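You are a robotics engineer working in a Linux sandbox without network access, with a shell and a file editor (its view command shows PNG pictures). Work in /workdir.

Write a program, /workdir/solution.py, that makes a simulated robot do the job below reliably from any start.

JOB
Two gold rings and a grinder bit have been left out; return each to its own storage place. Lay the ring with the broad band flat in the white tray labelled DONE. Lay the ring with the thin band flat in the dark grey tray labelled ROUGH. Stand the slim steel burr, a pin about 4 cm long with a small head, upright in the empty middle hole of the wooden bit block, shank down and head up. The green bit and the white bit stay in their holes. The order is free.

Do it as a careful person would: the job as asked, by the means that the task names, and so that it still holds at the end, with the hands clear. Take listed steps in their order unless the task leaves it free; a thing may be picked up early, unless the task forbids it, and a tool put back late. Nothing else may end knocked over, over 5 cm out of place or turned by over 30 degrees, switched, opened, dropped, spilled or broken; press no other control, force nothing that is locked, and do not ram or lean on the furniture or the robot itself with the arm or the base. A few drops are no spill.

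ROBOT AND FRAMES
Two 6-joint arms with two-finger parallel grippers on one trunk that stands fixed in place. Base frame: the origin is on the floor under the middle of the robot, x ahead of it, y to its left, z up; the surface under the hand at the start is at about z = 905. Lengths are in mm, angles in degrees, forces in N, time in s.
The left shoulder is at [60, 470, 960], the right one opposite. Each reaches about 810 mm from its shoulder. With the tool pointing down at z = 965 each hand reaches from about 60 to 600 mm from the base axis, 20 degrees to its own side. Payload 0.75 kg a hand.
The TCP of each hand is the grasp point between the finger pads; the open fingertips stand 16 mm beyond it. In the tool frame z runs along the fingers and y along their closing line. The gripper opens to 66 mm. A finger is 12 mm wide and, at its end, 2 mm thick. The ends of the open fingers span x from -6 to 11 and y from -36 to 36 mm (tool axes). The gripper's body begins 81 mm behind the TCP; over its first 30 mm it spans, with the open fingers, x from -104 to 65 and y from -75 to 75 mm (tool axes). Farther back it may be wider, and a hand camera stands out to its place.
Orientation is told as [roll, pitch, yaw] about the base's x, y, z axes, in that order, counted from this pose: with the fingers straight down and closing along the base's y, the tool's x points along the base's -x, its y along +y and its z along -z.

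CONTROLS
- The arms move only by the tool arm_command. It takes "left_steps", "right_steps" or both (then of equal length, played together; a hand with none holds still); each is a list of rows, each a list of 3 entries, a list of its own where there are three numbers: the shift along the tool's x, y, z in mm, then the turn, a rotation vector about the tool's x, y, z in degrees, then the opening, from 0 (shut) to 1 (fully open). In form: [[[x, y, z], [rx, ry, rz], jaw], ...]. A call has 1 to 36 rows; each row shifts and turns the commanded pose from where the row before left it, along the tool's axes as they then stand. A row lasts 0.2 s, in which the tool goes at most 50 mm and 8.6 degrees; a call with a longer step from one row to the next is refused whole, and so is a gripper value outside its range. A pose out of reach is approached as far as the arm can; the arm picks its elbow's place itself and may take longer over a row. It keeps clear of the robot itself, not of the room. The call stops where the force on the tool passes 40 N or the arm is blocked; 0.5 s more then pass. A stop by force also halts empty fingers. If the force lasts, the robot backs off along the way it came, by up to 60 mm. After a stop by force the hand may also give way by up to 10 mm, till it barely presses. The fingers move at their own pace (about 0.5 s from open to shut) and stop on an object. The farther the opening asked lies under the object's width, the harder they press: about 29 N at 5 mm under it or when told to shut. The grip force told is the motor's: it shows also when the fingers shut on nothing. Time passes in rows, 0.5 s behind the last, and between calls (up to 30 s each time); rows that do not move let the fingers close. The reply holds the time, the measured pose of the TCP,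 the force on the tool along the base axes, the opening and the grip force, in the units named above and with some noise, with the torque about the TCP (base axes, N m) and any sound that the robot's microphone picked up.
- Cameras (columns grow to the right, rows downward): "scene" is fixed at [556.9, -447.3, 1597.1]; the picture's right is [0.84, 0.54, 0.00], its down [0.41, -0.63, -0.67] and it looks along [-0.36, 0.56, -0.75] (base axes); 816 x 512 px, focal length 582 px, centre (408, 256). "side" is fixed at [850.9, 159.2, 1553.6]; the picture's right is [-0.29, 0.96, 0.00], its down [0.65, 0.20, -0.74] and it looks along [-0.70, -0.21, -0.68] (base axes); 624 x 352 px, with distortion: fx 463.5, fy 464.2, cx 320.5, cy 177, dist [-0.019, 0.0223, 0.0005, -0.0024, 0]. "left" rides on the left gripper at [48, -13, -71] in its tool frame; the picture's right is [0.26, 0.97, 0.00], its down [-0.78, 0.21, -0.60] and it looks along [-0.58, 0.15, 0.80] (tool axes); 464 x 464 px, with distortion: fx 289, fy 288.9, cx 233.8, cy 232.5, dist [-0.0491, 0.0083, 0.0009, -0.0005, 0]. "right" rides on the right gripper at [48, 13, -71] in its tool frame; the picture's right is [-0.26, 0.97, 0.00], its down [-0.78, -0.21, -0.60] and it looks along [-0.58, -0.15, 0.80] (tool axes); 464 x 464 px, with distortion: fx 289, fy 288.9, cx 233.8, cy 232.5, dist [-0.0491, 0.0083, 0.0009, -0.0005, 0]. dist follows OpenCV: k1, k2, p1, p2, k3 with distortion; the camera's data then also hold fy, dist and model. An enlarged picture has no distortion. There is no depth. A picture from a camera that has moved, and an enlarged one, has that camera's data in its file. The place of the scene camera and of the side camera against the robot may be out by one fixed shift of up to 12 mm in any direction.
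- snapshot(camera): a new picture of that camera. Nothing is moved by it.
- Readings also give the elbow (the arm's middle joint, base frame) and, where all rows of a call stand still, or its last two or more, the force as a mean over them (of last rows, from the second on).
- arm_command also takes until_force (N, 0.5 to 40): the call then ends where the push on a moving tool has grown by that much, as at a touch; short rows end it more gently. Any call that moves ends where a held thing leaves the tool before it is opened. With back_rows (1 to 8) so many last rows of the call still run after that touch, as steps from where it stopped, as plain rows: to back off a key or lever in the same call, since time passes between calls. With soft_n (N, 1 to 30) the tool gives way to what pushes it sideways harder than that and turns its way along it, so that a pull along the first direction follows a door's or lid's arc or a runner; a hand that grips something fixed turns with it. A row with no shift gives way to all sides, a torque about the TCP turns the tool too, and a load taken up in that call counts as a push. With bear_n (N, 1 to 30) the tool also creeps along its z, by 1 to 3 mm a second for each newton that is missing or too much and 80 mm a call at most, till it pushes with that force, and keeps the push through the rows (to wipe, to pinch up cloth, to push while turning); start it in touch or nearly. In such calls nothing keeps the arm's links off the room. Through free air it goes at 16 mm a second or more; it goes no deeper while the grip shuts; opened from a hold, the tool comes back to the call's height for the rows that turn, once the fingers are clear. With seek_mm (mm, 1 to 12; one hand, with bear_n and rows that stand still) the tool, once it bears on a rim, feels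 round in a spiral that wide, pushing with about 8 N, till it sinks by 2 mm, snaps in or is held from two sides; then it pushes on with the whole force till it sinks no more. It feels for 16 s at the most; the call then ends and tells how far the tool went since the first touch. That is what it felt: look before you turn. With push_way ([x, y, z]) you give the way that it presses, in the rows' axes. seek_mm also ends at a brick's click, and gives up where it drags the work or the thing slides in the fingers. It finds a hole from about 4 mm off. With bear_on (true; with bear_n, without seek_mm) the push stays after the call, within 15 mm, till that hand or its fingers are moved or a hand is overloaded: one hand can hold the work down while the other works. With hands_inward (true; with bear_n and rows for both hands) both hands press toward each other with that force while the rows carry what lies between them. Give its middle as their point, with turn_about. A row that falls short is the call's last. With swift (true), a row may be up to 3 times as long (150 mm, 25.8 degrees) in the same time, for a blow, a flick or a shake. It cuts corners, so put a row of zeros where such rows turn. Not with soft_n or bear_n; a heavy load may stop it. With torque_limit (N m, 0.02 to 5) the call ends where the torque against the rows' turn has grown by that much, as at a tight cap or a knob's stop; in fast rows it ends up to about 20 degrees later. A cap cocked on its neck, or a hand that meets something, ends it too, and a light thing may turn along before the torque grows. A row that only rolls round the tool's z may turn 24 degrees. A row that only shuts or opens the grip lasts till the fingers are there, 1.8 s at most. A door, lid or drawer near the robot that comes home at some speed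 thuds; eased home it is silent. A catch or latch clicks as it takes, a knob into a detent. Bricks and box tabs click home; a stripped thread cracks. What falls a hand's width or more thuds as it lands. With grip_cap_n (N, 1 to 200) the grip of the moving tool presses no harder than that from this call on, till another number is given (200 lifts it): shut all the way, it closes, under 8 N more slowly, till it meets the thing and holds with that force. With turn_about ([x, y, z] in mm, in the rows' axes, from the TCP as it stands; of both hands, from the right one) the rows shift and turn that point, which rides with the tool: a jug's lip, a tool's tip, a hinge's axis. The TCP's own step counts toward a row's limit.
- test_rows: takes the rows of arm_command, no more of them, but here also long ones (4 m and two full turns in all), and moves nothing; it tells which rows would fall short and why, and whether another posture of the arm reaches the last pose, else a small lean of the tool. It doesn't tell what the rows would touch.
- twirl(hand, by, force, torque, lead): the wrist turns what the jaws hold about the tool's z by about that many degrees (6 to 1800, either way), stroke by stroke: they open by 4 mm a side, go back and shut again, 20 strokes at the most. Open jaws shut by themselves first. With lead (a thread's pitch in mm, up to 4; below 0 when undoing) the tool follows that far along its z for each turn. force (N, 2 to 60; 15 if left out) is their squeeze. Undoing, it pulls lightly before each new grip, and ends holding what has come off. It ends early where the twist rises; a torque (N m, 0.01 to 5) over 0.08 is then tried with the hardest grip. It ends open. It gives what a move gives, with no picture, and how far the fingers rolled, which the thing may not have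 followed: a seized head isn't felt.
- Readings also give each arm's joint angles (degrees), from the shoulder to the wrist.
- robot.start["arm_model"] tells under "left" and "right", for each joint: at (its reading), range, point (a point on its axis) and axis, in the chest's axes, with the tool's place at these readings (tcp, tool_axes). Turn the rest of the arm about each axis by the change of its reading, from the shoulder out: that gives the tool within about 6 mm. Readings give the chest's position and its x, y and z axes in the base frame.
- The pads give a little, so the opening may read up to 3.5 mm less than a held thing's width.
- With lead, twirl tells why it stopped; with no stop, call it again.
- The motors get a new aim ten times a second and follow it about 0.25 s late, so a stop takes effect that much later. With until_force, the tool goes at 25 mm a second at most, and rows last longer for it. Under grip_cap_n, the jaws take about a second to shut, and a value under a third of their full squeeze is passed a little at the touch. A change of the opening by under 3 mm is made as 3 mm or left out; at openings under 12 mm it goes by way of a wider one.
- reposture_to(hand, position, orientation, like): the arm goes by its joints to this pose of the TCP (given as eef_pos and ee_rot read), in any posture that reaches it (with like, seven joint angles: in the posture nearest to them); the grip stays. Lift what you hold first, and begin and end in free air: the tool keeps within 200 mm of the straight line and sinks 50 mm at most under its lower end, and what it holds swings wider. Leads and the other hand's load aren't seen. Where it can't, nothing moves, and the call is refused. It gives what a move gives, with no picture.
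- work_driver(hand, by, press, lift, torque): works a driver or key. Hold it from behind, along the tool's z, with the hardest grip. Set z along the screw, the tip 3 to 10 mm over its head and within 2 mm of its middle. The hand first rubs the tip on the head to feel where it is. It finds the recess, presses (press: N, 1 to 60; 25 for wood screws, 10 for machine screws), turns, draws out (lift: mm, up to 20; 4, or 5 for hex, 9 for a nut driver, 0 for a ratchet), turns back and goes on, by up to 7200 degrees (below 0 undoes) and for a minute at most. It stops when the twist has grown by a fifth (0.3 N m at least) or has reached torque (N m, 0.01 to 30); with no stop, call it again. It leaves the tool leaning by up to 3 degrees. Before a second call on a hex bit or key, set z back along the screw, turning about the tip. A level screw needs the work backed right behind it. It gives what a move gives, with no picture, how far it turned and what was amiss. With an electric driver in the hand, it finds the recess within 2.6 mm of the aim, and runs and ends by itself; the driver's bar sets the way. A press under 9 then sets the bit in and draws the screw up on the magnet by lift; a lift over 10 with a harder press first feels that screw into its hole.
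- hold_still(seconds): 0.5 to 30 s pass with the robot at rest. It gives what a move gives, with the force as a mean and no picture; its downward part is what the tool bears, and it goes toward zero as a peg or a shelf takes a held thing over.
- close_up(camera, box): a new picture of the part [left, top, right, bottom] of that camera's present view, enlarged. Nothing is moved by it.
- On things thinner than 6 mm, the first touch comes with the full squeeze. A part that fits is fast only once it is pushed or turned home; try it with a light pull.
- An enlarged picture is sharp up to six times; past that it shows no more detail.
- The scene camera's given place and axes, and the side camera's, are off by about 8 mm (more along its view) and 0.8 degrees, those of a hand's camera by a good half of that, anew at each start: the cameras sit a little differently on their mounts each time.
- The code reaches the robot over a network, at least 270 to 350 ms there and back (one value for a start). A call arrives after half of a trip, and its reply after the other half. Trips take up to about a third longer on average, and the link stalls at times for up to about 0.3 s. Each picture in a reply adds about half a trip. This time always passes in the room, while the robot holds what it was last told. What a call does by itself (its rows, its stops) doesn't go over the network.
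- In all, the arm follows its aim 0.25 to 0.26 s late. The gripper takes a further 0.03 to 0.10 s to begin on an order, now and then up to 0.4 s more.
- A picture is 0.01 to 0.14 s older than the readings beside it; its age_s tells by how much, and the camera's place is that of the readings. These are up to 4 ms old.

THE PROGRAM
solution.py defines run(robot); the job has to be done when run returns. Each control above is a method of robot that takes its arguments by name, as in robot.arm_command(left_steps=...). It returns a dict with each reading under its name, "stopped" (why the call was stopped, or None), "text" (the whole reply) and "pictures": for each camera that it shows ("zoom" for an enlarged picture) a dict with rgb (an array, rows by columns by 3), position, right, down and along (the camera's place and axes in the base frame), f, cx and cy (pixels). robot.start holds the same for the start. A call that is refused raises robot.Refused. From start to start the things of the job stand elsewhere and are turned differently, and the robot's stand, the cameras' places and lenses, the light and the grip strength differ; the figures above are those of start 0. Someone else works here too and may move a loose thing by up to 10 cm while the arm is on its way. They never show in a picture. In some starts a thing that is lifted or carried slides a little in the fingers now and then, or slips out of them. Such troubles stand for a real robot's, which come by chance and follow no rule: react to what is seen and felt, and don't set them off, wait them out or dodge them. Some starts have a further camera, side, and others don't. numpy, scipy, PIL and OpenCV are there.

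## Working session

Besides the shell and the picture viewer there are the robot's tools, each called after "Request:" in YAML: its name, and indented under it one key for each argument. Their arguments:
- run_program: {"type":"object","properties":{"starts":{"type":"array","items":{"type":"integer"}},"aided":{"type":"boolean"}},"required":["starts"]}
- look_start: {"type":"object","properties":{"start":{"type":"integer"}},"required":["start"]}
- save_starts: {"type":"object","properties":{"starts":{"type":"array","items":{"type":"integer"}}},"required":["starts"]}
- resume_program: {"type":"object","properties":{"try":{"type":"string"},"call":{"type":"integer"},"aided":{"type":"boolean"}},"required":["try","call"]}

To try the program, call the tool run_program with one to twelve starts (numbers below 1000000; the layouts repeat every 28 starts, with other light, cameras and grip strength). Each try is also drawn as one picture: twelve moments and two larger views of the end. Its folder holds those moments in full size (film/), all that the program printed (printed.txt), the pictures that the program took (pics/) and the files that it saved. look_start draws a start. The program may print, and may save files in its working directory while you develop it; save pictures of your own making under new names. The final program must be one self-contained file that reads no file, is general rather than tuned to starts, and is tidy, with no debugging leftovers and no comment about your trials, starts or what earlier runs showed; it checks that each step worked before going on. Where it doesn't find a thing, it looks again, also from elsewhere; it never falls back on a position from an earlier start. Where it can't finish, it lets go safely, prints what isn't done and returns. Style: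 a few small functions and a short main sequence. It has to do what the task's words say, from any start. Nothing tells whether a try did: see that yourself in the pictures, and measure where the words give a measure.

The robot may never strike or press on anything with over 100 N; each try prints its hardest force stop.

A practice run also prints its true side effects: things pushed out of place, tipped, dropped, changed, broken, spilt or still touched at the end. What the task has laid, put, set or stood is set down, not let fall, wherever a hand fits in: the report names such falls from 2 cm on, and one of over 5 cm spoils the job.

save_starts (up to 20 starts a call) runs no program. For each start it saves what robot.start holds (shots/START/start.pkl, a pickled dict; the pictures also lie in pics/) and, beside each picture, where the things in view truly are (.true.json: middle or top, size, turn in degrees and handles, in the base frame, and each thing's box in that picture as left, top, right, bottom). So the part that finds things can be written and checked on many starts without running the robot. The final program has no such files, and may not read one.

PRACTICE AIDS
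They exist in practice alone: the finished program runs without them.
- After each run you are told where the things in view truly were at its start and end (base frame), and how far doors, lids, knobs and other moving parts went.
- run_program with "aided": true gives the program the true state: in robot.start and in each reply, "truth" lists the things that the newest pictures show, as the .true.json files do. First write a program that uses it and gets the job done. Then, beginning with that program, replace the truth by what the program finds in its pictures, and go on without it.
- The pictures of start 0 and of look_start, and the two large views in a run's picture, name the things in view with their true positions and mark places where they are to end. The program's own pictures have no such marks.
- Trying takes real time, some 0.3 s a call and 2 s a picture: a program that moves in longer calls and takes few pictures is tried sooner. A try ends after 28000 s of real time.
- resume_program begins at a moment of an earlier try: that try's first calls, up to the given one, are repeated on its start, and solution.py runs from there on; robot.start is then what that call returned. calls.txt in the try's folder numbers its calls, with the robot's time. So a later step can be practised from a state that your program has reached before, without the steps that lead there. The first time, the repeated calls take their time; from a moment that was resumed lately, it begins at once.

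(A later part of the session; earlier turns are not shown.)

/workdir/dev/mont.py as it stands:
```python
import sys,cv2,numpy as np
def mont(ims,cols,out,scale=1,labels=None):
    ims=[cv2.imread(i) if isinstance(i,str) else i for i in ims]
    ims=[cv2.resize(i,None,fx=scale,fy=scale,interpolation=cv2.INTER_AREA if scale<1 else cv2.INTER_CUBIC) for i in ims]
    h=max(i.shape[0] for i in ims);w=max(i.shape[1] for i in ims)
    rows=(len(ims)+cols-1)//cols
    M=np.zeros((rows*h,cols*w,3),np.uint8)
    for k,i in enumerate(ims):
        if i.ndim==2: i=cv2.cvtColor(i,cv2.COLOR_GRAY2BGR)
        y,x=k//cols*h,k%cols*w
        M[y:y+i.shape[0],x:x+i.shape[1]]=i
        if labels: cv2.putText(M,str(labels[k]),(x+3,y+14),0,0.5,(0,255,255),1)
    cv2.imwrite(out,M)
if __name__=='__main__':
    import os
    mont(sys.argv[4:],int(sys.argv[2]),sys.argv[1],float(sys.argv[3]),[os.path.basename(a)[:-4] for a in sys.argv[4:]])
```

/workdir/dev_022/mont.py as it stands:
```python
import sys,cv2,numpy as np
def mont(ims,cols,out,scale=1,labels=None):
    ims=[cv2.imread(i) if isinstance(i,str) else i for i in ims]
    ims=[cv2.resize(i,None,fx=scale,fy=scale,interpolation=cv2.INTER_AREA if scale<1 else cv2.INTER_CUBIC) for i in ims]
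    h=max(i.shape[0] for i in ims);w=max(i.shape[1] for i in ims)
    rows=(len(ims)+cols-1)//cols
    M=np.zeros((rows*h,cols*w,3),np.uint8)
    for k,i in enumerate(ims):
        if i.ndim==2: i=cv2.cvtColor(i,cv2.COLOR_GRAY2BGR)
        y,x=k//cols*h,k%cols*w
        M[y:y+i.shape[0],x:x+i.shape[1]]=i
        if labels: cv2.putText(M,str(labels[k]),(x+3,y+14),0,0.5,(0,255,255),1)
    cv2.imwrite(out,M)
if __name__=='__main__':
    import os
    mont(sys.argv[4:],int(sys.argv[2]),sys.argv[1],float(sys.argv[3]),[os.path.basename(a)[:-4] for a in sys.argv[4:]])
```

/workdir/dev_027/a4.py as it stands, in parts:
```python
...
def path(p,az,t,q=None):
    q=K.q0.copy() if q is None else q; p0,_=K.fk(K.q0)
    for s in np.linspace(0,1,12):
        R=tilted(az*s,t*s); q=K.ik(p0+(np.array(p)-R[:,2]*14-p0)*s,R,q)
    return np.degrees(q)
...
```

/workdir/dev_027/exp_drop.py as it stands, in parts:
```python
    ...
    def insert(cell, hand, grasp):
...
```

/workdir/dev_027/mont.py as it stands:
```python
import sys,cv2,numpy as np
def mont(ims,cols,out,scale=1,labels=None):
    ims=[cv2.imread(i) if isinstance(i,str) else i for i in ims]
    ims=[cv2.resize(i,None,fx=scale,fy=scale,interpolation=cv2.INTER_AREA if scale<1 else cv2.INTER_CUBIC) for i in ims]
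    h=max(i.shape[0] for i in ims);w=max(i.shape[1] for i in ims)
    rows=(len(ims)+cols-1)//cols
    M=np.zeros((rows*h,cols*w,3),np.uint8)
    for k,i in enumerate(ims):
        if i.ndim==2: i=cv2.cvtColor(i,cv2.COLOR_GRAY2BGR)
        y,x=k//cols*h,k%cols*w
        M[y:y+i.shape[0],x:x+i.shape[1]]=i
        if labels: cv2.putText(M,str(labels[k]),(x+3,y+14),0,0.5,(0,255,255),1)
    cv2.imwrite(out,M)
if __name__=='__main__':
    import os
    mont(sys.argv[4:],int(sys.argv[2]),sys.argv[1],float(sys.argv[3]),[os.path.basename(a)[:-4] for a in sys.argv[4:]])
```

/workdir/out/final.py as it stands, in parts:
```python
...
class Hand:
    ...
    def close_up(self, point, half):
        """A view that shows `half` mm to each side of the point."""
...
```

```bash
cd /workdir && awk '$2>240 && $2<312' runs/041_start3010/calls.txt | tr '\n' ';'; echo; ls runs/041_start3010/pics | tr '\n' ' '; echo; cat dev/pp.py; echo; awk '{print}' runs/041_start3003/calls.txt | awk '$2>150 && $2<400' | tr '\n' ';'; ls runs/041_start3003/pics | tr '\n' ' '
```

```text
115 241.3 s arm_command;116 244.6 s arm_command;117 245.8 s arm_command;118 247.0 s arm_command;119 248.2 s arm_command;120 249.4 s arm_command;121 250.6 s arm_command;122 251.8 s arm_command;123 253.0 s arm_command;124 254.2 s arm_command;125 255.4 s arm_command;126 256.4 s arm_command;127 256.7 s close_up;128 260.4 s arm_command;129 262.5 s arm_command;130 266.5 s arm_command;131 267.9 s arm_command;132 269.9 s arm_command;133 271.7 s arm_command;134 273.1 s arm_command;135 273.4 s snapshot;136 276.0 s arm_command;137 277.4 s arm_command;138 277.7 s close_up;139 283.7 s arm_command;140 285.1 s arm_command;141 287.9 s arm_command;142 289.3 s arm_command;143 289.6 s close_up;144 293.0 s arm_command;145 294.4 s arm_command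;146 294.7 s close_up;147 303.4 s arm_command;148 304.8 s arm_command;149 305.1 s close_up;150 307.3 s arm_command;151 310.4 s arm_command;152 311.6 s arm_command;
000_left.json 000_left.png 000_right.json 000_right.png 000_scene.json 000_scene.png 000_side.json 000_side.png 006_left.json 006_left.png 010_left.json 010_left.png 013_left.json 013_left.png 017_left.json 017_left.png 021_left.json 021_left.png 028_right.json 028_right.png 031_right.json 031_right.png 035_right.json 035_right.png 039_right.json 039_right.png 042_right.json 042_right.png 046_right.json 046_right.png 053_left.json 053_left.png 057_zoom.json 057_zoom.png 061_zoom.json 061_zoom.png 067_zoom.json 067_zoom.png 071_zoom.json 071_zoom.png 077_left.json 077_left.png 081_zoom.json 081_zoom.png 084_zoom.json 084_zoom.png 099_zoom.json 099_zoom.png 124_left.json 124_left.png 128_zoom.json 128_zoom.png 131_left.json 131_left.png 135_zoom.json 135_zoom.png 138_zoom.json 138_zoom.png 152_zoom.json 152_zoom.png 161_left.json 161_left.png 165_zoom.json 165_zoom.png 170_zoom.json 170_zoom.png 174_zoom.json 174_zoom.png 177_zoom.json 177_zoom.png 189_zoom.json 189_zoom.png 200_zoom.json 200_zoom.png 203_zoom.json 203_zoom.png 208_zoom.json 208_zoom.png 210_zoom.json 210_zoom.png 212_zoom.json 212_zoom.png 213_right.json 213_right.png 214_zoom.json 214_zoom.png 228_zoom.json 228_zoom.png 229_zoom.json 229_zoom.png 231_zoom.json 231_zoom.png 233_zoom.json 233_zoom.png 245_zoom.json 245_zoom.png 251_zoom.json 251_zoom.png 257_left.json 257_left.png 260_zoom.json 260_zoom.png 263_left.json 263_left.png 266_zoom.json 266_zoom.png 273_zoom.json 273_zoom.png 
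import sys,glob,cv2; sys.path.insert(0,'/workdir/dev')
from mont import mont
cols=int(sys.argv[1]); scale=float(sys.argv[2]); ims=[];lab=[]
for a in sys.argv[3:]:
    r,ks=a.split(':')
    for k in eval('['+ks+']'):
        p=glob.glob(f'/workdir/runs/{r}/pics/{k:03d}_*.png')[0]; ims.append(cv2.resize(cv2.imread(p),(464,464))); lab.append(f'{r.split("start")[-1]}:{k}')
mont(ims,cols,'/workdir/out/m1.png',scale,lab)

58 152.4 s arm_command;59 153.8 s arm_command;60 154.2 s close_up;61 162.1 s arm_command;62 163.6 s arm_command;63 166.1 s arm_command;64 167.5 s arm_command;65 167.9 s snapshot;66 171.1 s arm_command;67 172.7 s arm_command;68 173.0 s close_up;69 176.9 s arm_command;70 178.4 s arm_command;71 178.8 s close_up;72 182.8 s arm_command;73 186.0 s arm_command;74 187.4 s arm_command;75 188.6 s arm_command;76 189.9 s arm_command;77 191.2 s arm_command;78 192.4 s arm_command;79 193.7 s arm_command;80 194.9 s arm_command;81 196.2 s arm_command;82 197.3 s arm_command;83 197.7 s close_up;84 201.8 s arm_command;85 203.2 s arm_command;86 204.5 s arm_command;87 205.8 s arm_command;88 207.0 s arm_command;89 208.3 s arm_command;90 209.5 s arm_command;91 210.6 s arm_command;92 211.0 s close_up;93 214.3 s arm_command;94 216.4 s arm_command;95 220.7 s arm_command;96 222.5 s arm_command;97 223.9 s arm_command;98 225.2 s arm_command;99 226.5 s arm_command;100 227.8 s arm_command;101 229.1 s arm_command;102 230.3 s arm_command;103 231.6 s arm_command;104 232.9 s arm_command;105 234.1 s arm_command;106 235.4 s arm_command;107 236.9 s arm_command;108 238.0 s arm_command;109 239.6 s arm_command;110 241.7 s arm_command;111 243.9 s arm_command;112 245.8 s arm_command;113 247.3 s arm_command;114 247.7 s snapshot;115 250.3 s arm_command;116 251.8 s arm_command;117 252.1 s close_up;118 257.8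 s arm_command;119 259.3 s arm_command;120 259.6 s snapshot;121 262.3 s arm_command;122 263.8 s arm_command;123 264.1 s close_up;124 269.8 s arm_command;125 271.3 s arm_command;126 271.7 s close_up;127 275.5 s arm_command;128 278.8 s arm_command;129 280.1 s arm_command;130 281.3 s arm_command;131 282.6 s arm_command;132 283.9 s arm_command;133 285.2 s arm_command;134 286.5 s arm_command;135 287.7 s arm_command;136 289.1 s arm_command;137 290.3 s arm_command;138 291.6 s arm_command;139 292.6 s arm_command;140 293.0 s close_up;141 296.6 s arm_command;142 298.7 s arm_command;143 301.3 s arm_command;144 303.4 s arm_command;145 304.9 s arm_command;146 306.2 s arm_command;147 306.9 s arm_command;148 308.4 s arm_command;149 311.1 s arm_command;150 315.5 s arm_command;151 317.0 s arm_command;152 320.6 s arm_command;153 322.1 s arm_command;154 322.4 s snapshot;155 324.9 s arm_command;156 326.4 s arm_command;157 326.7 s close_up;158 330.6 s arm_command;159 332.0 s arm_command;160 335.3 s arm_command;161 336.9 s arm_command;162 337.2 s close_up;163 340.5 s arm_command;164 342.0 s arm_command;165 342.4 s close_up;166 349.4 s arm_command;167 350.9 s arm_command;168 351.2 s close_up;169 353.6 s arm_command;170 356.7 s arm_command;171 357.9 s arm_command;172 359.2 s arm_command;173 360.4 s arm_command;174 361.7 s arm_command;175 362.9 s arm_command;176 364.2 s arm_command;177 365.4 s arm_command;178 366.7 s arm_command;179 367.8 s arm_command;180 368.1 s close_up;181 370.6 s arm_command;182 372.3 s arm_command;183 373.6 s arm_command;184 374.9 s arm_command;185 376.1 s arm_command;186 377.4 s arm_command;187 378.7 s arm_command;188 379.0 s close_up;189 381.4 s arm_command;190 383.1 s arm_command;191 384.3 s arm_command;192 385.6 s arm_command;193 386.9 s arm_command;194 388.1 s arm_command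;195 389.2 s arm_command;196 389.5 s close_up;197 391.7 s arm_command;198 393.5 s arm_command;199 393.9 s close_up;200 396.5 s arm_command;000_left.json 000_left.png 000_right.json 000_right.png 000_scene.json 000_scene.png 000_side.json 000_side.png 006_left.json 006_left.png 010_left.json 010_left.png 013_left.json 013_left.png 017_left.json 017_left.png 021_left.json 021_left.png 028_right.json 028_right.png 031_right.json 031_right.png 035_right.json 035_right.png 039_right.json 039_right.png 042_right.json 042_right.png 047_right.json 047_right.png 054_left.json 054_left.png 060_zoom.json 060_zoom.png 068_zoom.json 068_zoom.png 074_zoom.json 074_zoom.png 078_zoom.json 078_zoom.png 084_left.json 084_left.png 088_zoom.json 088_zoom.png 091_zoom.json 091_zoom.png 105_zoom.json 105_zoom.png 115_zoom.json 115_zoom.png 140_left.json 140_left.png 143_zoom.json 143_zoom.png 147_left.json 147_left.png 150_zoom.json 150_zoom.png 153_zoom.json 153_zoom.png 169_zoom.json 169_zoom.png 185_right.json 185_right.png 188_zoom.json 188_zoom.png 193_zoom.json 193_zoom.png 197_zoom.json 197_zoom.png 200_zoom.json 200_zoom.png 213_zoom.json 213_zoom.png 222_zoom.json 222_zoom.png 230_zoom.json 230_zoom.png 233_zoom.json 233_zoom.png 238_zoom.json 238_zoom.png 240_zoom.json 240_zoom.png 242_zoom.json 242_zoom.png 243_right.json 243_right.png 244_zoom.json 244_zoom.png 259_zoom.json 259_zoom.png 260_zoom.json 260_zoom.png 262_zoom.json 262_zoom.png 264_zoom.json 264_zoom.png 266_zoom.json 266_zoom.png 268_zoom.json 268_zoom.png 270_zoom.json 270_zoom.png 272_zoom.json 272_zoom.png 274_zoom.json 274_zoom.png 276_zoom.json 276_zoom.png 287_zoom.json 287_zoom.png 293_zoom.json 293_zoom.png 299_left.json 299_left.png 302_zoom.json 302_zoom.png 307_right.json 307_right.png 310_zoom.json 310_zoom.png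 315_zoom.json 315_zoom.png 
```

```bash
cd /workdir && cat fin/ed.py; ls fin dev; cat fin/spy.py 2>/dev/null
```

```text
import sys
A,B,C=(f'/workdir/fin/{n}.py' for n in 'abc')
def sub(path, pairs):
    s=open(path).read()
    for a,b in pairs:
        assert s.count(a)==1,(path,a,s.count(a))
        s=s.replace(a,b)
    open(path,'w').write(s)
def cut(path,a,b,new):
    s=open(path).read(); i=s.index(a); j=s.index(b,i) if b else len(s)
    open(path,'w').write(s[:i]+new+s[j:])
def source(): return ''.join(open(p).read() for p in (A,B,C))
def build(*extra):
    s=source(); open('/workdir/out/final.py','w').write(s)
    for k,l in enumerate(s.split('\n')):
        if len(l)>120: print('long',k+1,len(l))
    s+=''.join(open(f'/workdir/fin/{n}.py').read() for n in extra); compile(s,'s','exec'); open('/workdir/solution.py','w').write(s)
dev:
a10.py
a2.py
a3.py
a4.py
a5.py
a6.py
a7.py
a8.py
a9.py
b1.py
b10.py
b11.py
b12.py
b13.py
b2.py
b3.py
b4.py
b5.py
b6.py
b7.py
b8.py
b9.py
base.py
brief.py
brief2.sh
bset.py
c1.py
cell0.py
core.py
e1.py
e10.py
e11.py
e12.py
e2.py
e3.py
e4.py
e5.py
e6.py
e7.py
e8.py
e9.py
ed.py
exp_drop.py
exp_peck.py
f1.py
f2.py
f3.py
f4.py
f5.py
g1.py
g2.py
g3.py
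g4.py
g5.py
g6.py
g7.py
g8.py
g9.py
h1.py
h2.py
h3.py
i1.py
i10.py
i11.py
i12.py
i13.py
i14.py
i2.py
i3.py
i4.py
i5.py
i6.py
i7.py
i8.py
i9.py
j1.py
j10.py
j11.py
j12.py
j13.py
j14.py
j2.py
j3.py
j4.py
j5.py
j6.py
j7.py
j8.py
j9.py
job.py
k1.py
ld.py
mkset.py
mont.py
old
pick.py
pk.py
pp.py
rig.py
see.py
show.py
spot.py
spy.py
summ.py
tagged.py

fin:
a.py
b.py
brief.py
c.py
drop.py
ed.py
spy.py
stop.py


import pickle as _pickle, time as _time, traceback as _tb, sys as _sys
_out = open("log.txt", "w")
_KEPT, SEEN, _H, _F = [], {}, [], {}
np.set_printoptions(precision=2, suppress=True, linewidth=200)
def say(*a): print(*a, file=_out, flush=True)
def tr(n='steel burr bit'):
    t = SEEN.get(n); return t and (t['centre'], t['tilt'])
class Spy:
    def __init__(s, robot):
        s.robot, s.start, s.Refused, s.n = robot, robot.start, robot.Refused, 0
        s.note(robot.start)
    def note(s, r):
        for t in r.get('truth') or []:
            if 'centre' in t: SEEN[t['name']] = t
    def __getattr__(s, name):
        f = getattr(s.robot, name)
        def call(**kw):
            r = f(**kw); s.n += 1; s.note(r); _F.update({h: r[h + '_contact_force'] for h in ('left', 'right') if h + '_contact_force' in r})
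            if r.get("stopped"): say("STOP call", s.n, r["stopped"], r.get('left_eef_pos'), r.get('right_eef_pos'))
            if "heard" in r["text"]: say("NOTE", s.n, [l for l in r["text"].split("\n") if "heard" in l])
            return r
        return call
def _after(owner, name, log):
    f = owner[name] if isinstance(owner, dict) else getattr(owner, name)
    def g(*a, **k):
        r = f(*a, **k); log(r, *a, **k); return r
    owner.__setitem__(name, g) if isinstance(owner, dict) else setattr(owner, name, g)
def _sh(t): return f"{t.score:.2f} {t.place[:2]} h{t.heading:.0f} t{t.trait:.2f}"
def _keep(view, hand, picture):
    f, names = _sys._getframe(2), []
    while f and len(names) < 3:
        if f.f_code.co_name not in ('g', 'close_up', '<listcomp>'): names.append((f.f_code.co_name, f.f_locals.get('name', ''), f.f_locals.get('guess')))
        f = f.f_back
    d = dict(view.__dict__); d["rgb"] = cv2.imencode(".png", view.rgb)[1]; d["free"] = cv2.imencode(".png", view.free)[1]
    _KEPT.append((names[0][0], d, dict(name=names[0][1], guess=names[0][2] and tuple(names[0][2]), hand=hand.name, truth=dict(SEEN))))
_G = globals()
_after(Hand, 'view_of', _keep)
_after(Hand, 'send', lambda r, h, p: _H.append(h.tip[2]))
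_touch = Hand.touch
def _t(h, level, *a):
    _H[:] = [h.tip[2]]
    try: _touch(h, level, *a)
    finally: say('   touch', a, (np.array(_H) - level).round(1))
Hand.touch = _t
_after(Hand, 'grip', lambda r, h, o: o == 0 and say('GRIP', h.opening))
_after(Cell, 'survey', lambda r, c: say('SURVEY', c.surveys))
_after(Cell, 'leads', lambda r, c, n: say(' leads', n, [(round(float(t.score), 2), *t.place[:2].round().tolist()) for t in r]))
_after(Cell, 'sight', lambda r, c, h, n, w: say('  sight', n, _sh(r), 'tip', h.tip, 'offset', h.offset[2].round(1)))
_after(_G, 'look_at', lambda r, h, n, g: say(' LOOK' if r else ' MISS', n, h.name, g.place[:2].round(), [_sh(t) for t in r], len(_KEPT) - 1, tr() if n == 'burr' else ''))
_after(_G, 'see_hole', lambda r, h, p, a, w: say('    hole', r[0], 'end', p.end))
_after(_G, 'line_up', lambda r, h, p, hole, aside: say('   lined', (p.landing(r[0][2]) - r[0]) @ turn(h.angles[0] * UP)))
_after(Pin, 'end_shows', lambda r, p: say('PECK', r, p.point, tr()))
_after(_G, 'slip_in', lambda r, *a: say('IN'))
_after(_G, 'reposition_burr', lambda r, *a: say('REPOSITIONED'))
_after(_G, 'achieve', lambda r, c, g: say('GOAL', r, g))
_free = free_hand
def free_hand(cell, hand):
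    say('TROUBLE', _sys.exc_info()[1]); _free(cell, hand)
_run = run
def run(robot):
    t = _time.time()
    try:
        _run(Spy(robot))
    except Exception:
        say(_tb.format_exc()); print(_tb.format_exc()[-300:])
    say("TIME", round(_time.time() - t), "cpu", round(_time.process_time()))
    _pickle.dump(_KEPT, open("views.pkl", "wb"))
_send = Hand.send
def _audit(h, postures):
    if getattr(h, '_was', 66) == 0 and h.jaw > 0 and h.opening > 0.7: say('RELEASE', h.opening, 'at', (h.tip[2] - BENCH).round(1))
    h._was = h.jaw
    _send(h, postures)
Hand.send = _audit
_ease = Hand.ease
def _e(h):
    f, t = np.array(_F[h.name]), h.tip
    _ease(h); say('   ease', f, '->', np.array(_F[h.name]), 'moved', (h.tip - t).round(1))
Hand.ease = _e
```

```bash
cd /workdir && ls runs/041_start3000/pics | grep png | tr '\n' ' '; echo; awk '$2>225 && $2<400' runs/041_start3000/calls.txt | tr '\n' ';'; echo; grep -h "Note:" runs/0[2-4]*/printed.txt | grep -v "what was taken" | sed 's/row [0-9]*/row N/' | sort | uniq -c | sort -rn; echo; grep -l "left the tool\|not gripped" runs/0[2-4]*/printed.txt; echo; grep -h "GRIP" runs/037*/log.txt runs/040*/log.txt | awk '{print $2}' | sort -n | tr '\n' ' '
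```

```text
000_left.png 000_right.png 000_scene.png 000_side.png 006_left.png 010_left.png 013_left.png 017_left.png 021_left.png 027_right.png 031_right.png 035_right.png 039_right.png 042_right.png 049_left.png 053_left.png 060_zoom.png 067_zoom.png 073_zoom.png 077_zoom.png 083_left.png 087_zoom.png 090_zoom.png 105_zoom.png 130_left.png 133_zoom.png 137_left.png 140_zoom.png 145_zoom.png 154_zoom.png 160_left.png 164_zoom.png 167_zoom.png 183_zoom.png 210_left.png 213_zoom.png 219_zoom.png 222_zoom.png 225_right.png 228_zoom.png 243_zoom.png 252_zoom.png 276_zoom.png 280_zoom.png 283_zoom.png 299_zoom.png 309_zoom.png 312_zoom.png 317_zoom.png 319_zoom.png 321_zoom.png 322_right.png 323_zoom.png 337_zoom.png 338_zoom.png 341_zoom.png 343_zoom.png 345_zoom.png 356_zoom.png 362_zoom.png 368_left.png 371_zoom.png 374_left.png 377_zoom.png 384_zoom.png 
107 227.4 s arm_command;108 228.8 s arm_command;109 229.0 s close_up;110 234.3 s arm_command;111 235.7 s arm_command;112 236.0 s snapshot;113 238.7 s arm_command;114 240.1 s arm_command;115 240.3 s close_up;116 244.1 s arm_command;117 247.2 s arm_command;118 248.6 s arm_command;119 248.9 s close_up;120 252.6 s arm_command;121 255.6 s arm_command;122 256.8 s arm_command;123 258.0 s arm_command;124 259.2 s arm_command;125 260.4 s arm_command;126 261.4 s arm_command;127 261.6 s close_up;128 265.1 s arm_command;129 266.6 s arm_command;130 269.3 s arm_command;131 272.5 s arm_command;132 273.9 s arm_command;133 274.2 s snapshot;134 277.1 s arm_command;135 278.4 s arm_command;136 278.7 s close_up;137 284.9 s arm_command;138 286.3 s arm_command;139 286.6 s close_up;140 290.4 s arm_command;141 293.9 s arm_command;142 295.1 s arm_command;143 296.3 s arm_command;144 297.5 s arm_command;145 298.7 s arm_command;146 299.9 s arm_command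;147 301.1 s arm_command;148 302.3 s arm_command;149 303.4 s arm_command;150 304.6 s arm_command;151 305.8 s arm_command;152 306.8 s arm_command;153 307.1 s close_up;154 310.5 s arm_command;155 312.5 s arm_command;156 315.4 s arm_command;157 317.0 s arm_command;158 318.4 s arm_command;159 319.6 s arm_command;160 320.8 s arm_command;161 322.0 s arm_command;162 323.2 s arm_command;163 324.4 s arm_command;164 325.6 s arm_command;165 326.8 s arm_command;166 327.9 s arm_command;167 329.1 s arm_command;168 330.3 s arm_command;169 331.5 s arm_command;170 332.7 s arm_command;171 333.9 s arm_command;172 335.1 s arm_command;173 336.7 s arm_command;174 338.4 s arm_command;175 340.5 s arm_command;176 342.3 s arm_command;177 343.7 s arm_command;178 344.0 s snapshot;179 346.3 s arm_command;180 347.7 s arm_command;181 347.9 s close_up;182 353.1 s arm_command;183 354.5 s arm_command;184 357.3 s arm_command;185 358.7 s arm_command;186 358.9 s close_up;187 361.9 s arm_command;188 363.3 s arm_command;189 363.6 s close_up;190 369.1 s arm_command;191 370.5 s arm_command;192 370.8 s snapshot;193 375.5 s arm_command;194 376.9 s arm_command;195 377.1 s close_up;196 379.4 s arm_command;197 382.2 s arm_command;198 383.4 s arm_command;199 384.6 s arm_command;200 385.7 s arm_command;201 386.9 s arm_command;202 388.1 s arm_command;203 389.3 s arm_command;204 390.5 s arm_command;205 391.7 s arm_command;206 392.9 s arm_command;207 394.0 s arm_command;208 395.0 s arm_command;209 395.3 s close_up;210 397.6 s arm_command;211 399.0 s arm_command;
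     25 Note: the burr is nowhere to be seen.
     19 Note: staged drop.
      8 Note: staged stop.
      6 Note: no way was found to grasp the burr.
      3 Note: the left arm stopped in row N (left hand): the force on the tool passed its limit at 40 N (the readings are from after the stop); the commanded pose is now the measured one.
      2 Note: the thin ring was not gripped.
      2 Note: the left arm stopped in row N (left hand): the held thing left the tool; the commanded pose is now the measured one.
      2 Note: the fingers do not settle beside the burr.
      2 Note: the fingers do not find the surface beside the burr.
      2 Note: the burr was not gripped.
      2 Note: the block's empty hole is not in sight.
      1 Note: the right arm stopped in row N (right hand): the held thing left the tool; the commanded pose is now the measured one.
      1 Note: the burr is not lying where it was.

runs/028_start1200/printed.txt
runs/029_start1218/printed.txt
runs/030_start1222/printed.txt
runs/037_start2017/printed.txt
runs/041_start3000/printed.txt
runs/041_start3003/printed.txt
runs/041_start3010/printed.txt

0.0 1.3 1.4 1.4 1.4 1.4 1.4 1.5 1.5 1.5 1.5 1.6 1.6 1.6 1.7 1.7 1.7 1.8 1.8 1.8 1.8 1.9 1.9 1.9 1.9 1.9 1.9 1.9 2.0 2.0 2.0 2.0 2.0 18.5 18.5 18.5 18.5 18.6 18.6 18.6 18.6 18.7 18.7 18.7 19.1 19.1 19.1 19.1 19.1 19.2 19.2 19.4 19.4 19.4 19.5 19.6 19.6 19.7 19.7 19.7 19.8 19.8 19.8 19.8 19.8 19.9 19.9 19.9 20.0 20.0 20.1 20.2 20.2 
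```

```bash
cd /workdir && grep -h -B4 "GRIP 1[5-9]\|GRIP 2" runs/040*/log.txt | cut -c1-170 | head -90; python3 dev/pp.py 4 0.7 041_start3010:138,152,165 041_start3003:153,169
```

```text
  sight broad ring 0.92 [339.16  72.92] h0 t5.96 tip [336.89  72.09 974.77] offset 0.0
   touch () [13.1 12.6 11.2  8.6  5.4  2.9  2.4  2.4  2.4  2. ]
   ease [-3.3  2.9 13.5] -> [  9.4 -12.1   9.8] moved [0.1 0.1 0.1]
  sight broad ring 0.86 [338.14  73.92] h0 t5.96 tip [335.25  73.49 904.78] offset -2.1
GRIP 19.8
--
  sight thin ring 0.96 [297.81 -31.36] h0 t3.55 tip [297.54 -33.53 980.37] offset 0.0
   touch () [16.5 13.6 11.4 10.8  7.8  5.   4.5  0.8  0.8  0.8]
   ease [-4.9 -7.   6.2] -> [-2.4 -4.9 -1.7] moved [-0.   0.1 -0.1]
  sight thin ring 0.92 [298.04 -31.1 ] h0 t3.55 tip [297.21 -31.52 904.93] offset -0.7
GRIP 19.1
--
  sight burr 0.71 [ 345.44 -105.82] h3 t0.00 tip [ 339.84 -107.93  908.28] offset -5.3
   touch () [5.1 3.7 2.9 0.5 0.4 0.5]
   ease [-18.9 -15.7   5.6] -> [-7.4 -6.5 -0.3] moved [-0.   0.  -0.1]
  sight burr 0.71 [ 345.58 -105.24] h3 t0.00 tip [ 341.96 -105.19  907.9 ] offset -5.7
GRIP 2.0
--
  sight broad ring 0.86 [300.3  167.97] h0 t5.93 tip [296.31 169.4  905.26] offset 1.0
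   touch () [ 1.8  1.9  1.8  1.8 -0.1 -0.1 -0.1]
   ease [-7.5 10.3  9.5] -> [-0.1 -1.9 -2.4] moved [-0.1  0.  -0.1]
  sight broad ring 0.87 [300.24 168.16] h0 t5.93 tip [300.66 167.55 904.8 ] offset 1.2
GRIP 19.1
--
  sight thin ring 0.91 [387.25 127.29] h0 t3.58 tip [384.4  127.61 904.74] offset 0.8
   touch () [-0.5 -0.4 -0.  -0.1 -0.2]
   ease [-5.6  5.8  0.4] -> [ 6.1 -6.4  2.6] moved [ 0.3  0.3 -0.2]
  sight thin ring 0.92 [387.69 127.28] h0 t3.58 tip [387.27 127.12 905.24] offset 1.2
GRIP 19.1
--
  sight broad ring 0.92 [342.07  48.44] h0 t5.60 tip [339.96  48.02 974.01] offset 0.0
   touch () [12.1 12.  10.6  8.1  5.8  1.2  0.9  0.8]
   ease [ 4.8 -6.5  9.1] -> [-5.   7.8 -2.6] moved [-0.1  0.1  0.1]
  sight broad ring 0.89 [341.26  49.52] h0 t5.60 tip [340.58  49.4  904.78] offset -0.9
GRIP 20.0
--
  sight thin ring 0.96 [319.81  -3.02] h0 t3.58 tip [321.03  -1.75 980.97] offset 0.0
   touch () [7.9 8.  4.5 5.1 4.7 3.2 2.2 0.4 0.3 0.3]
   ease [ 3.5 -9.4 11.6] -> [-1.2  4.7 -2.6] moved [0. 0. 0.]
  sight thin ring 0.90 [319.73  -1.09] h0 t3.58 tip [318.75  -1.97 905.18] offset -0.3
GRIP 18.5
--
  sight broad ring 0.88 [269.72 115.61] h0 t5.97 tip [266.79 114.33 904.56] offset -2.0
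   touch () [ 4.   3.9  3.1  0.1 -0.7 -0.7]
   ease [ 1.4 -3.6 12.2] -> [-2.6  2.9 -1.9] moved [0.  0.1 0.1]
  sight broad ring 0.89 [270.57 115.18] h0 t5.97 tip [270.04 116.82 905.56] offset -1.4
GRIP 19.8
--
  sight thin ring 0.90 [365.61 -14.08] h0 t3.64 tip [362.54 -14.15 905.27] offset 0.1
   touch () [2.7 4.9 4.9 1.8 0.1 0.  0.1]
   ease [-13.8 -21.2   1.1] -> [-6.5 -9.6 -4.8] moved [-0.1 -0.1  0.1]
  sight thin ring 0.91 [365.47 -13.95] h0 t3.64 tip [365.92 -14.93 904.74] offset -0.1
GRIP 19.6
--
  sight broad ring 0.85 [256.04 128.94] h0 t5.87 tip [254.43 130.44 904.8 ] offset -1.1
   touch () [ 1.3  1.4  1.4  0.8 -0.6 -0.6 -0.5]
   ease [-4.7  7.8 11.3] -> [ 1.  -2.4  2.1] moved [0.  0.1 0. ]
  sight broad ring 0.85 [256.   128.77] h0 t5.87 tip [255.23 128.74 905.1 ] offset -0.5
GRIP 19.2
--
  sight thin ring 0.97 [307.4    5.51] h0 t3.57 tip [307.55   3.44 973.66] offset 0.0
   touch () [8.9 9.2 9.2 8.5 8.4 6.3 2.3 2.  2.  2. ]
   ease [-1.8 -2.1 10.1] -> [4.  7.7 2.4] moved [-0.  -0.1 -0.1]
  sight thin ring 0.94 [306.57   4.72] h0 t3.57 tip [306.2    4.47 904.95] offset -1.9
GRIP 18.6
--
  sight broad ring 0.86 [273.22 155.92] h0 t6.59 tip [268.05 156.59 904.84] offset -3.1
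   touch () [ 1.6  1.8  1.8  1.7 -0.3 -0.3 -0.3]
   ease [-8.2 11.2  6. ] -> [ 4.4 -6.8  5.2] moved [ 0.   0.  -0.1]
  sight broad ring 0.87 [273.26 155.51] h0 t6.59 tip [274.5  154.87 905.06] offset -2.7
GRIP 18.7
--
  sight thin ring 0.88 [287.06  26.8 ] h0 t4.07 tip [283.83  27.26 905.41] offset -3.7
   touch () [2.8 2.8 2.7 2.6 0.7 0.6 0.6]
   ease [-5.  10.7  8. ] -> [-4.3  6.2 -2.5] moved [-0.1  0.1 -0. ]
  sight thin ring 0.89 [286.96  26.48] h0 t4.07 tip [288.64  26.35 904.64] offset -4.3
GRIP 19.7
--
  sight burr 0.62 [332.89 -59.47] h142 t0.00 tip [335.15 -61.48 908.61] offset 1.8
   touch () [4.9 4.8 4.4 3.7 0.5 0.4 0.3]
   ease [-2.8 -3.8  6.8] -> [-2.1 -8.9 -3. ] moved [-0.1 -0.2  0.2]
  sight burr 0.60 [333.04 -59.55] h143 t0.00 tip [335.39 -62.18 908.05] offset 1.3
GRIP 2.0
--
  sight broad ring 0.89 [293.06 137.56] h0 t5.68 tip [291.16 138.81 905.01] offset -0.4
   touch () [3.8 3.9 3.8 0.5 0.2 0.2]
   ease [-2.3  3.8  7.9] -> [ 2.  -2.4 -0.5] moved [-0.   0.  -0.1]
  sight broad ring 0.88 [292.95 137.63] h0 t5.68 tip [293.01 137.56 904.73] offset -0.6
GRIP 19.9
--
```

```bash
cd /workdir && python3 dev/pp.py 3 0.9 041_start3000:145,154,183 041_start3010:152,165 041_start3003:169 && cp solution.py out/clean_2a24.py && cat > solution.py <<'EOF'
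import numpy as np, cv2
def run(robot):
    s = robot.start
    print({k: s[k] for k in ("left_eef_pos", "left_ee_rot", "left_opening", "left_gripper_force", "left_contact_force") if k in s})
    r = robot.close_up(camera="left", box=[160, 180, 310, 330])
    print([t for t in r.get("truth", []) if "rough" in t["name"]])
    r = robot.snapshot(camera="left")
    print([t for t in r.get("truth", []) if "rough" in t["name"]])
EOF
```

```text
(no output)
```

Request:
resume_program:
  try: "041_start3010"
  call: 129
  aided: true

```text
start 3010: the program ran to its end; ended at 264 s after 2 calls; force stops 0; side effects: rough ring2 is still touched; picture: runs/042_start3010/film.png
truly, at the start (base frame, mm): broad cast ring middle [304.0, 95.0, 908.0], turned -17.0 degrees; white ring tray top [348.0, 253.0, 908.0], turned -113.0 degrees; rough ring middle [299.0, 51.0, 907.0], turned -94.0 degrees; grey ring tray top [440.0, 0.0, 908.0], turned 90.0 degrees; steel burr bit middle [339.0, -100.0, 908.0], turned 90.0 degrees; bit block middle hole top [362.0, -241.0, 915.0], turned 169.0 degrees; white ring tray middle [348.0, 253.0, 913.0], turned -113.0 degrees; white felt bob middle [333.0, -235.0, 935.0], turned 169.0 degrees; green rubber point middle [391.0, -245.0, 936.0], turned 169.0 degrees; wooden bit block middle [362.0, -241.0, 915.0], turned 169.0 degrees; grey ring tray middle [440.0, 0.0, 913.0], turned 90.0 degrees; wooden ring stick middle [518.0, 60.0, 916.0], turned 94.0 degrees; blow gun trigger middle [522.0, -213.0, 914.0], turned to -0.0 degrees (shut 0.0, open 14.0); blue blow gun middle [546.0, -185.0, 914.0], turned 90.0 degrees; yellow polishing cloth middle [602.0, 203.0, 906.0], its own corners [[690.0, 118.0, 906.0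], [686.0, 286.0, 907.0], [519.0, 284.0, 908.0], [522.0, 117.0, 906.0]], 100% lying open; red rouge bar middle [600.0, -10.0, 916.0], turned 100.0 degrees
truly, at the end (base frame, mm): broad cast ring middle [349.0, 254.0, 912.0], turned 6.0 degrees; white ring tray top [349.0, 255.0, 908.0], turned -112.0 degrees; rough ring middle [297.0, 52.0, 936.0], turned -118.0 degrees; grey ring tray top [440.0, 0.0, 908.0], turned 90.0 degrees; steel burr bit middle [339.0, -100.0, 908.0], turned 90.0 degrees; bit block middle hole top [362.0, -241.0, 915.0], turned 169.0 degrees; grey ring tray middle [440.0, 0.0, 913.0], turned 90.0 degrees; white ring tray middle [349.0, 255.0, 913.0], turned -112.0 degrees; white felt bob middle [333.0, -235.0, 935.0], turned 169.0 degrees; wooden ring stick middle [518.0, 60.0, 916.0], turned 94.0 degrees; green rubber point middle [391.0, -245.0, 936.0], turned 169.0 degrees; wooden bit block middle [362.0, -241.0, 915.0], turned 169.0 degrees; red rouge bar middle [600.0, -10.0, 916.0], turned 100.0 degrees; yellow polishing cloth middle [602.0, 203.0, 906.0], its own corners [[690.0, 118.0, 906.0], [686.0, 286.0, 907.0], [519.0, 284.0, 908.0], [522.0, 117.0, 906.0]], 100% lying open; red air cock middle [558.0, -520.0, 967.0], turned to 90.0 degrees (shut 0.0, open 90.0); blow gun trigger middle [522.0, -213.0, 914.0], turned to -0.0 degrees (shut 0.0, open 14.0)
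truly, parts that move: blow gun trigger turns from 0 (shut) to 14 (open) degrees: -0 at the start, -0 to -0 on the way, -0 at the end; red air cock turns from 0 (shut) to 90 (open) degrees: 90 at the start, 90 to 90 on the way, 90 at the end; bench scale tare button slides from 0 (shut) to 2 (open) mm: -0 at the start, -0 to -0 on the way, -0 at the end; press ram slides from 0 (shut) to 42 (open) mm: 0 at the start, 0 to 0 on the way, 0 at the end
{'left_eef_pos': [297.9, 52.3, 951.8], 'left_ee_rot': [-2.4, 0.8, -61.6], 'left_opening': 19.5, 'left_gripper_force': 30.3, 'left_contact_force': [-4.8, 8.9, -6.8]}
[{'name': 'rough ring', 'centre': [297.0, 53.0, 936.0], 'size': [21.0, 19.0, 4.0], 'yaw': -118.0, 'tilt': 1, 'foot_top_z': [934.0, 938.0]}]
[{'name': 'rough ring', 'centre': [297.0, 52.0, 936.0], 'size': [21.0, 19.0, 4.0], 'yaw': -118.0, 'tilt': 1, 'foot_top_z': [934.0, 938.0]}]
```

View /workdir/out/m1.png

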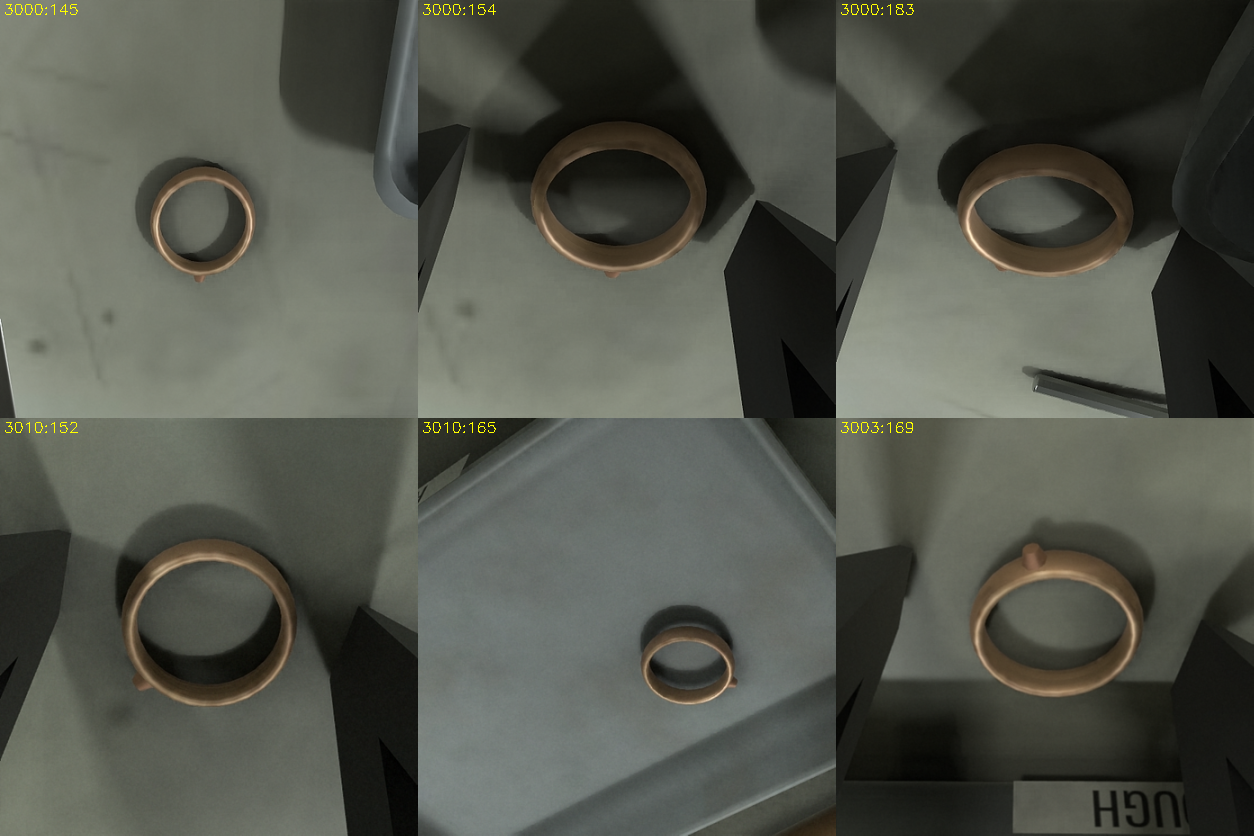

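Request:
resume_program:
  try: "041_start3003"
  call: 145
  aided: true

```text
start 3003: the program ran to its end; ended at 306 s after 2 calls; force stops 0; side effects: rough ring2 is still touched; picture: runs/043_start3003/film.png
truly, at the start (base frame, mm): broad cast ring middle [274.0, 124.0, 908.0], turned -82.0 degrees; white ring tray top [403.0, 293.0, 908.0], turned 138.0 degrees; rough ring middle [364.0, -15.0, 907.0], turned -164.0 degrees; grey ring tray top [440.0, 0.0, 908.0], turned 90.0 degrees; steel burr bit middle [339.0, -100.0, 908.0], turned 90.0 degrees; bit block middle hole top [314.0, -254.0, 915.0], turned 33.0 degrees; white felt bob middle [339.0, -238.0, 935.0], turned 33.0 degrees; green rubber point middle [290.0, -271.0, 936.0], turned 33.0 degrees; wooden bit block middle [314.0, -254.0, 915.0], turned 33.0 degrees; grey ring tray middle [440.0, 0.0, 913.0], turned 90.0 degrees; white ring tray middle [403.0, 293.0, 913.0], turned 138.0 degrees; wooden ring stick middle [518.0, 60.0, 916.0], turned 94.0 degrees; blow gun trigger middle [522.0, -213.0, 914.0], turned to -0.0 degrees (shut 0.0, open 14.0); blue blow gun middle [546.0, -185.0, 914.0], turned 90.0 degrees; red rouge bar middle [600.0, -10.0, 916.0], turned 100.0 degrees; yellow polishing cloth middle [602.0, 203.0, 906.0], its own corners [[690.0, 118.0, 906.0], [686.0, 286.0, 907.0], [519.0, 284.0, 908.0], [522.0, 117.0, 906.0]], 100% lying open
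truly, at the end (base frame, mm): broad cast ring middle [401.0, 294.0, 912.0], turned -50.0 degrees; white ring tray top [403.0, 293.0, 908.0], turned 138.0 degrees; rough ring middle [440.0, -4.0, 920.0], turned 175.0 degrees; grey ring tray top [440.0, 0.0, 908.0], turned 90.0 degrees; bit block middle hole top [314.0, -254.0, 915.0], turned 33.0 degrees; grey ring tray middle [440.0, 0.0, 913.0], turned 90.0 degrees; wooden ring stick middle [518.0, 60.0, 916.0], turned 94.0 degrees; red rouge bar middle [600.0, -10.0, 916.0], turned 100.0 degrees; green rubber point middle [290.0, -271.0, 936.0], turned 33.0 degrees; white felt bob middle [339.0, -238.0, 935.0], turned 33.0 degrees; wooden bit block middle [314.0, -254.0, 915.0], turned 33.0 degrees; blow gun trigger middle [522.0, -213.0, 914.0], turned to -0.0 degrees (shut 0.0, open 14.0); steel ring peg middle [650.0, -100.0, 947.0], turned 90.0 degrees; blue blow gun middle [546.0, -185.0, 914.0], turned 90.0 degrees; yellow polishing cloth middle [602.0, 203.0, 906.0], its own corners [[690.0, 118.0, 906.0], [686.0, 286.0, 907.0], [519.0, 284.0, 908.0], [522.0, 117.0, 906.0]], 100% lying open; white ring tray middle [403.0, 293.0, 913.0], turned 138.0 degrees
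truly, parts that move: blow gun trigger turns from 0 (shut) to 14 (open) degrees: -0 at the start, -0 to -0 on the way, -0 at the end; red air cock turns from 0 (shut) to 90 (open) degrees: 90 at the start, 90 to 90 on the way, 90 at the end; bench scale tare button slides from 0 (shut) to 2 (open) mm: -0 at the start, -0 to -0 on the way, -0 at the end; press ram slides from 0 (shut) to 42 (open) mm: 0 at the start, 0 to 0 on the way, 0 at the end
{'left_eef_pos': [434.8, -8.6, 939.8], 'left_ee_rot': [0.2, -14.4, -46.6], 'left_opening': 18.6, 'left_gripper_force': 26.0, 'left_contact_force': [-2.2, 2.0, -3.5]}
[{'name': 'rough ring', 'centre': [440.0, -4.0, 920.0], 'size': [21.0, 19.0, 4.0], 'yaw': 175.0, 'tilt': 1, 'foot_top_z': [918.0, 922.0]}]
[{'name': 'rough ring', 'centre': [440.0, -4.0, 920.0], 'size': [21.0, 19.0, 4.0], 'yaw': 175.0, 'tilt': 1, 'foot_top_z': [918.0, 922.0]}]
```

Request:
resume_program:
  try: "041_start3000"
  call: 128
  aided: true

```text
start 3000: the program ran to its end; ended at 266 s after 2 calls; force stops 0; side effects: none; picture: runs/044_start3000/film.png
truly, at the start (base frame, mm): broad cast ring middle [348.0, 95.0, 908.0], turned -103.0 degrees; white ring tray top [352.0, 249.0, 908.0], turned 132.0 degrees; rough ring middle [336.0, -53.0, 907.0], turned -91.0 degrees; grey ring tray top [432.0, 7.0, 908.0], turned 2.0 degrees; steel burr bit middle [389.0, -100.0, 908.0], turned 90.0 degrees; bit block middle hole top [366.0, -191.0, 915.0], turned 107.0 degrees; white felt bob middle [357.0, -162.0, 935.0], turned 107.0 degrees; green rubber point middle [375.0, -218.0, 936.0], turned 107.0 degrees; wooden bit block middle [366.0, -191.0, 915.0], turned 107.0 degrees; white ring tray middle [352.0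, 249.0, 913.0], turned 132.0 degrees; grey ring tray middle [432.0, 7.0, 913.0], turned 2.0 degrees; blow gun trigger middle [572.0, -213.0, 914.0], turned to -0.0 degrees (shut 0.0, open 14.0); blue blow gun middle [596.0, -185.0, 914.0], turned 90.0 degrees; wooden ring stick middle [568.0, 60.0, 916.0], turned 94.0 degrees; red rouge bar middle [650.0, -10.0, 916.0], turned 100.0 degrees; blue blow gun hose middle [668.0, -298.0, 910.0]
truly, at the end (base frame, mm): broad cast ring middle [353.0, 253.0, 912.0], turned -82.0 degrees; white ring tray top [355.0, 252.0, 908.0], turned 132.0 degrees; rough ring middle [349.0, -59.0, 907.0], turned -98.0 degrees; grey ring tray top [432.0, 7.0, 908.0], turned 2.0 degrees; steel burr bit middle [389.0, -100.0, 908.0], turned 90.0 degrees; bit block middle hole top [366.0, -191.0, 915.0], turned 107.0 degrees; white felt bob middle [357.0, -162.0, 935.0], turned 107.0 degrees; grey ring tray middle [432.0, 7.0, 913.0], turned 2.0 degrees; wooden bit block middle [366.0, -191.0, 915.0], turned 107.0 degrees; green rubber point middle [375.0, -218.0, 936.0], turned 107.0 degrees; wooden ring stick middle [568.0, 60.0, 916.0], turned 94.0 degrees; blow gun trigger middle [572.0, -213.0, 914.0], turned to -0.0 degrees (shut 0.0, open 14.0); blue blow gun middle [596.0, -185.0, 914.0], turned 90.0 degrees; white ring tray middle [355.0, 252.0, 913.0], turned 132.0 degrees; red rouge bar middle [650.0, -10.0, 916.0], turned 100.0 degrees; steel ring peg middle [700.0, -100.0, 947.0], turned 90.0 degrees
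truly, parts that move: blow gun trigger turns from 0 (shut) to 14 (open) degrees: -0 at the start, -0 to -0 on the way, -0 at the end; red air cock turns from 0 (shut) to 90 (open) degrees: 90 at the start, 90 to 90 on the way, 90 at the end
{'left_eef_pos': [334.1, -55.5, 927.0], 'left_ee_rot': [-0.2, -12.1, -103.3], 'left_opening': 0.0, 'left_gripper_force': 25.0, 'left_contact_force': [12.8, -21.0, 5.7]}
[{'name': 'rough ring', 'centre': [349.0, -59.0, 907.0], 'size': [21.0, 19.0, 4.0], 'yaw': -98.0, 'tilt': 0, 'foot_top_z': [905.0, 909.0]}]
[{'name': 'rough ring', 'centre': [349.0, -59.0, 907.0], 'size': [21.0, 19.0, 4.0], 'yaw': -98.0, 'tilt': 0, 'foot_top_z': [905.0, 909.0]}]
```

```bash
cd /workdir && ls runs/042_start3010/pics runs/043_start3003/pics runs/044_start3000/pics | grep png | tail -30 | tr '\n' ' '; python3 - <<'EOF'
import glob,cv2,sys
sys.path.insert(0,'dev')
from mont import mont
ims=[];lab=[]
for r in ('042_start3010','043_start3003','044_start3000'):
    for pat in ('zoom','left'):
        p=sorted(glob.glob(f'runs/{r}/pics/*_{pat}.png'))[-1]; ims.append(cv2.resize(cv2.imread(p),(464,464))); lab.append(p[5:])
mont(ims[::2]+ims[1::2],3,'out/m1.png',0.9,lab[::2]+lab[1::2])
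EOF
```

```text
157_zoom.png 158_left.png 177_zoom.png 178_left.png 157_zoom.png 158_left.png 
```

View /workdir/out/m1.png

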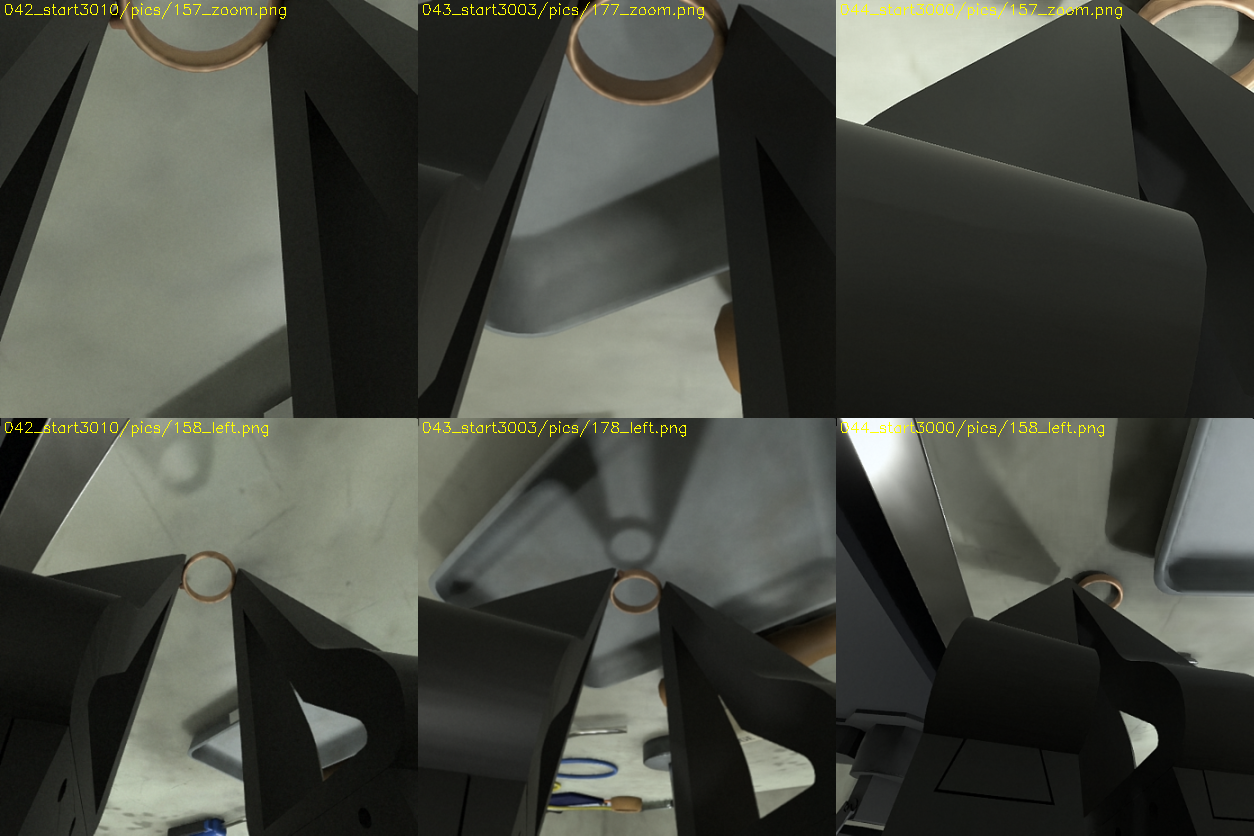

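```bash
cd /workdir && cp out/clean_2a24.py solution.py && md5sum solution.py out/final.py
```

```text
2a244a178cbdfecea495fef45ac99922  solution.py
2a244a178cbdfecea495fef45ac99922  out/final.py
```

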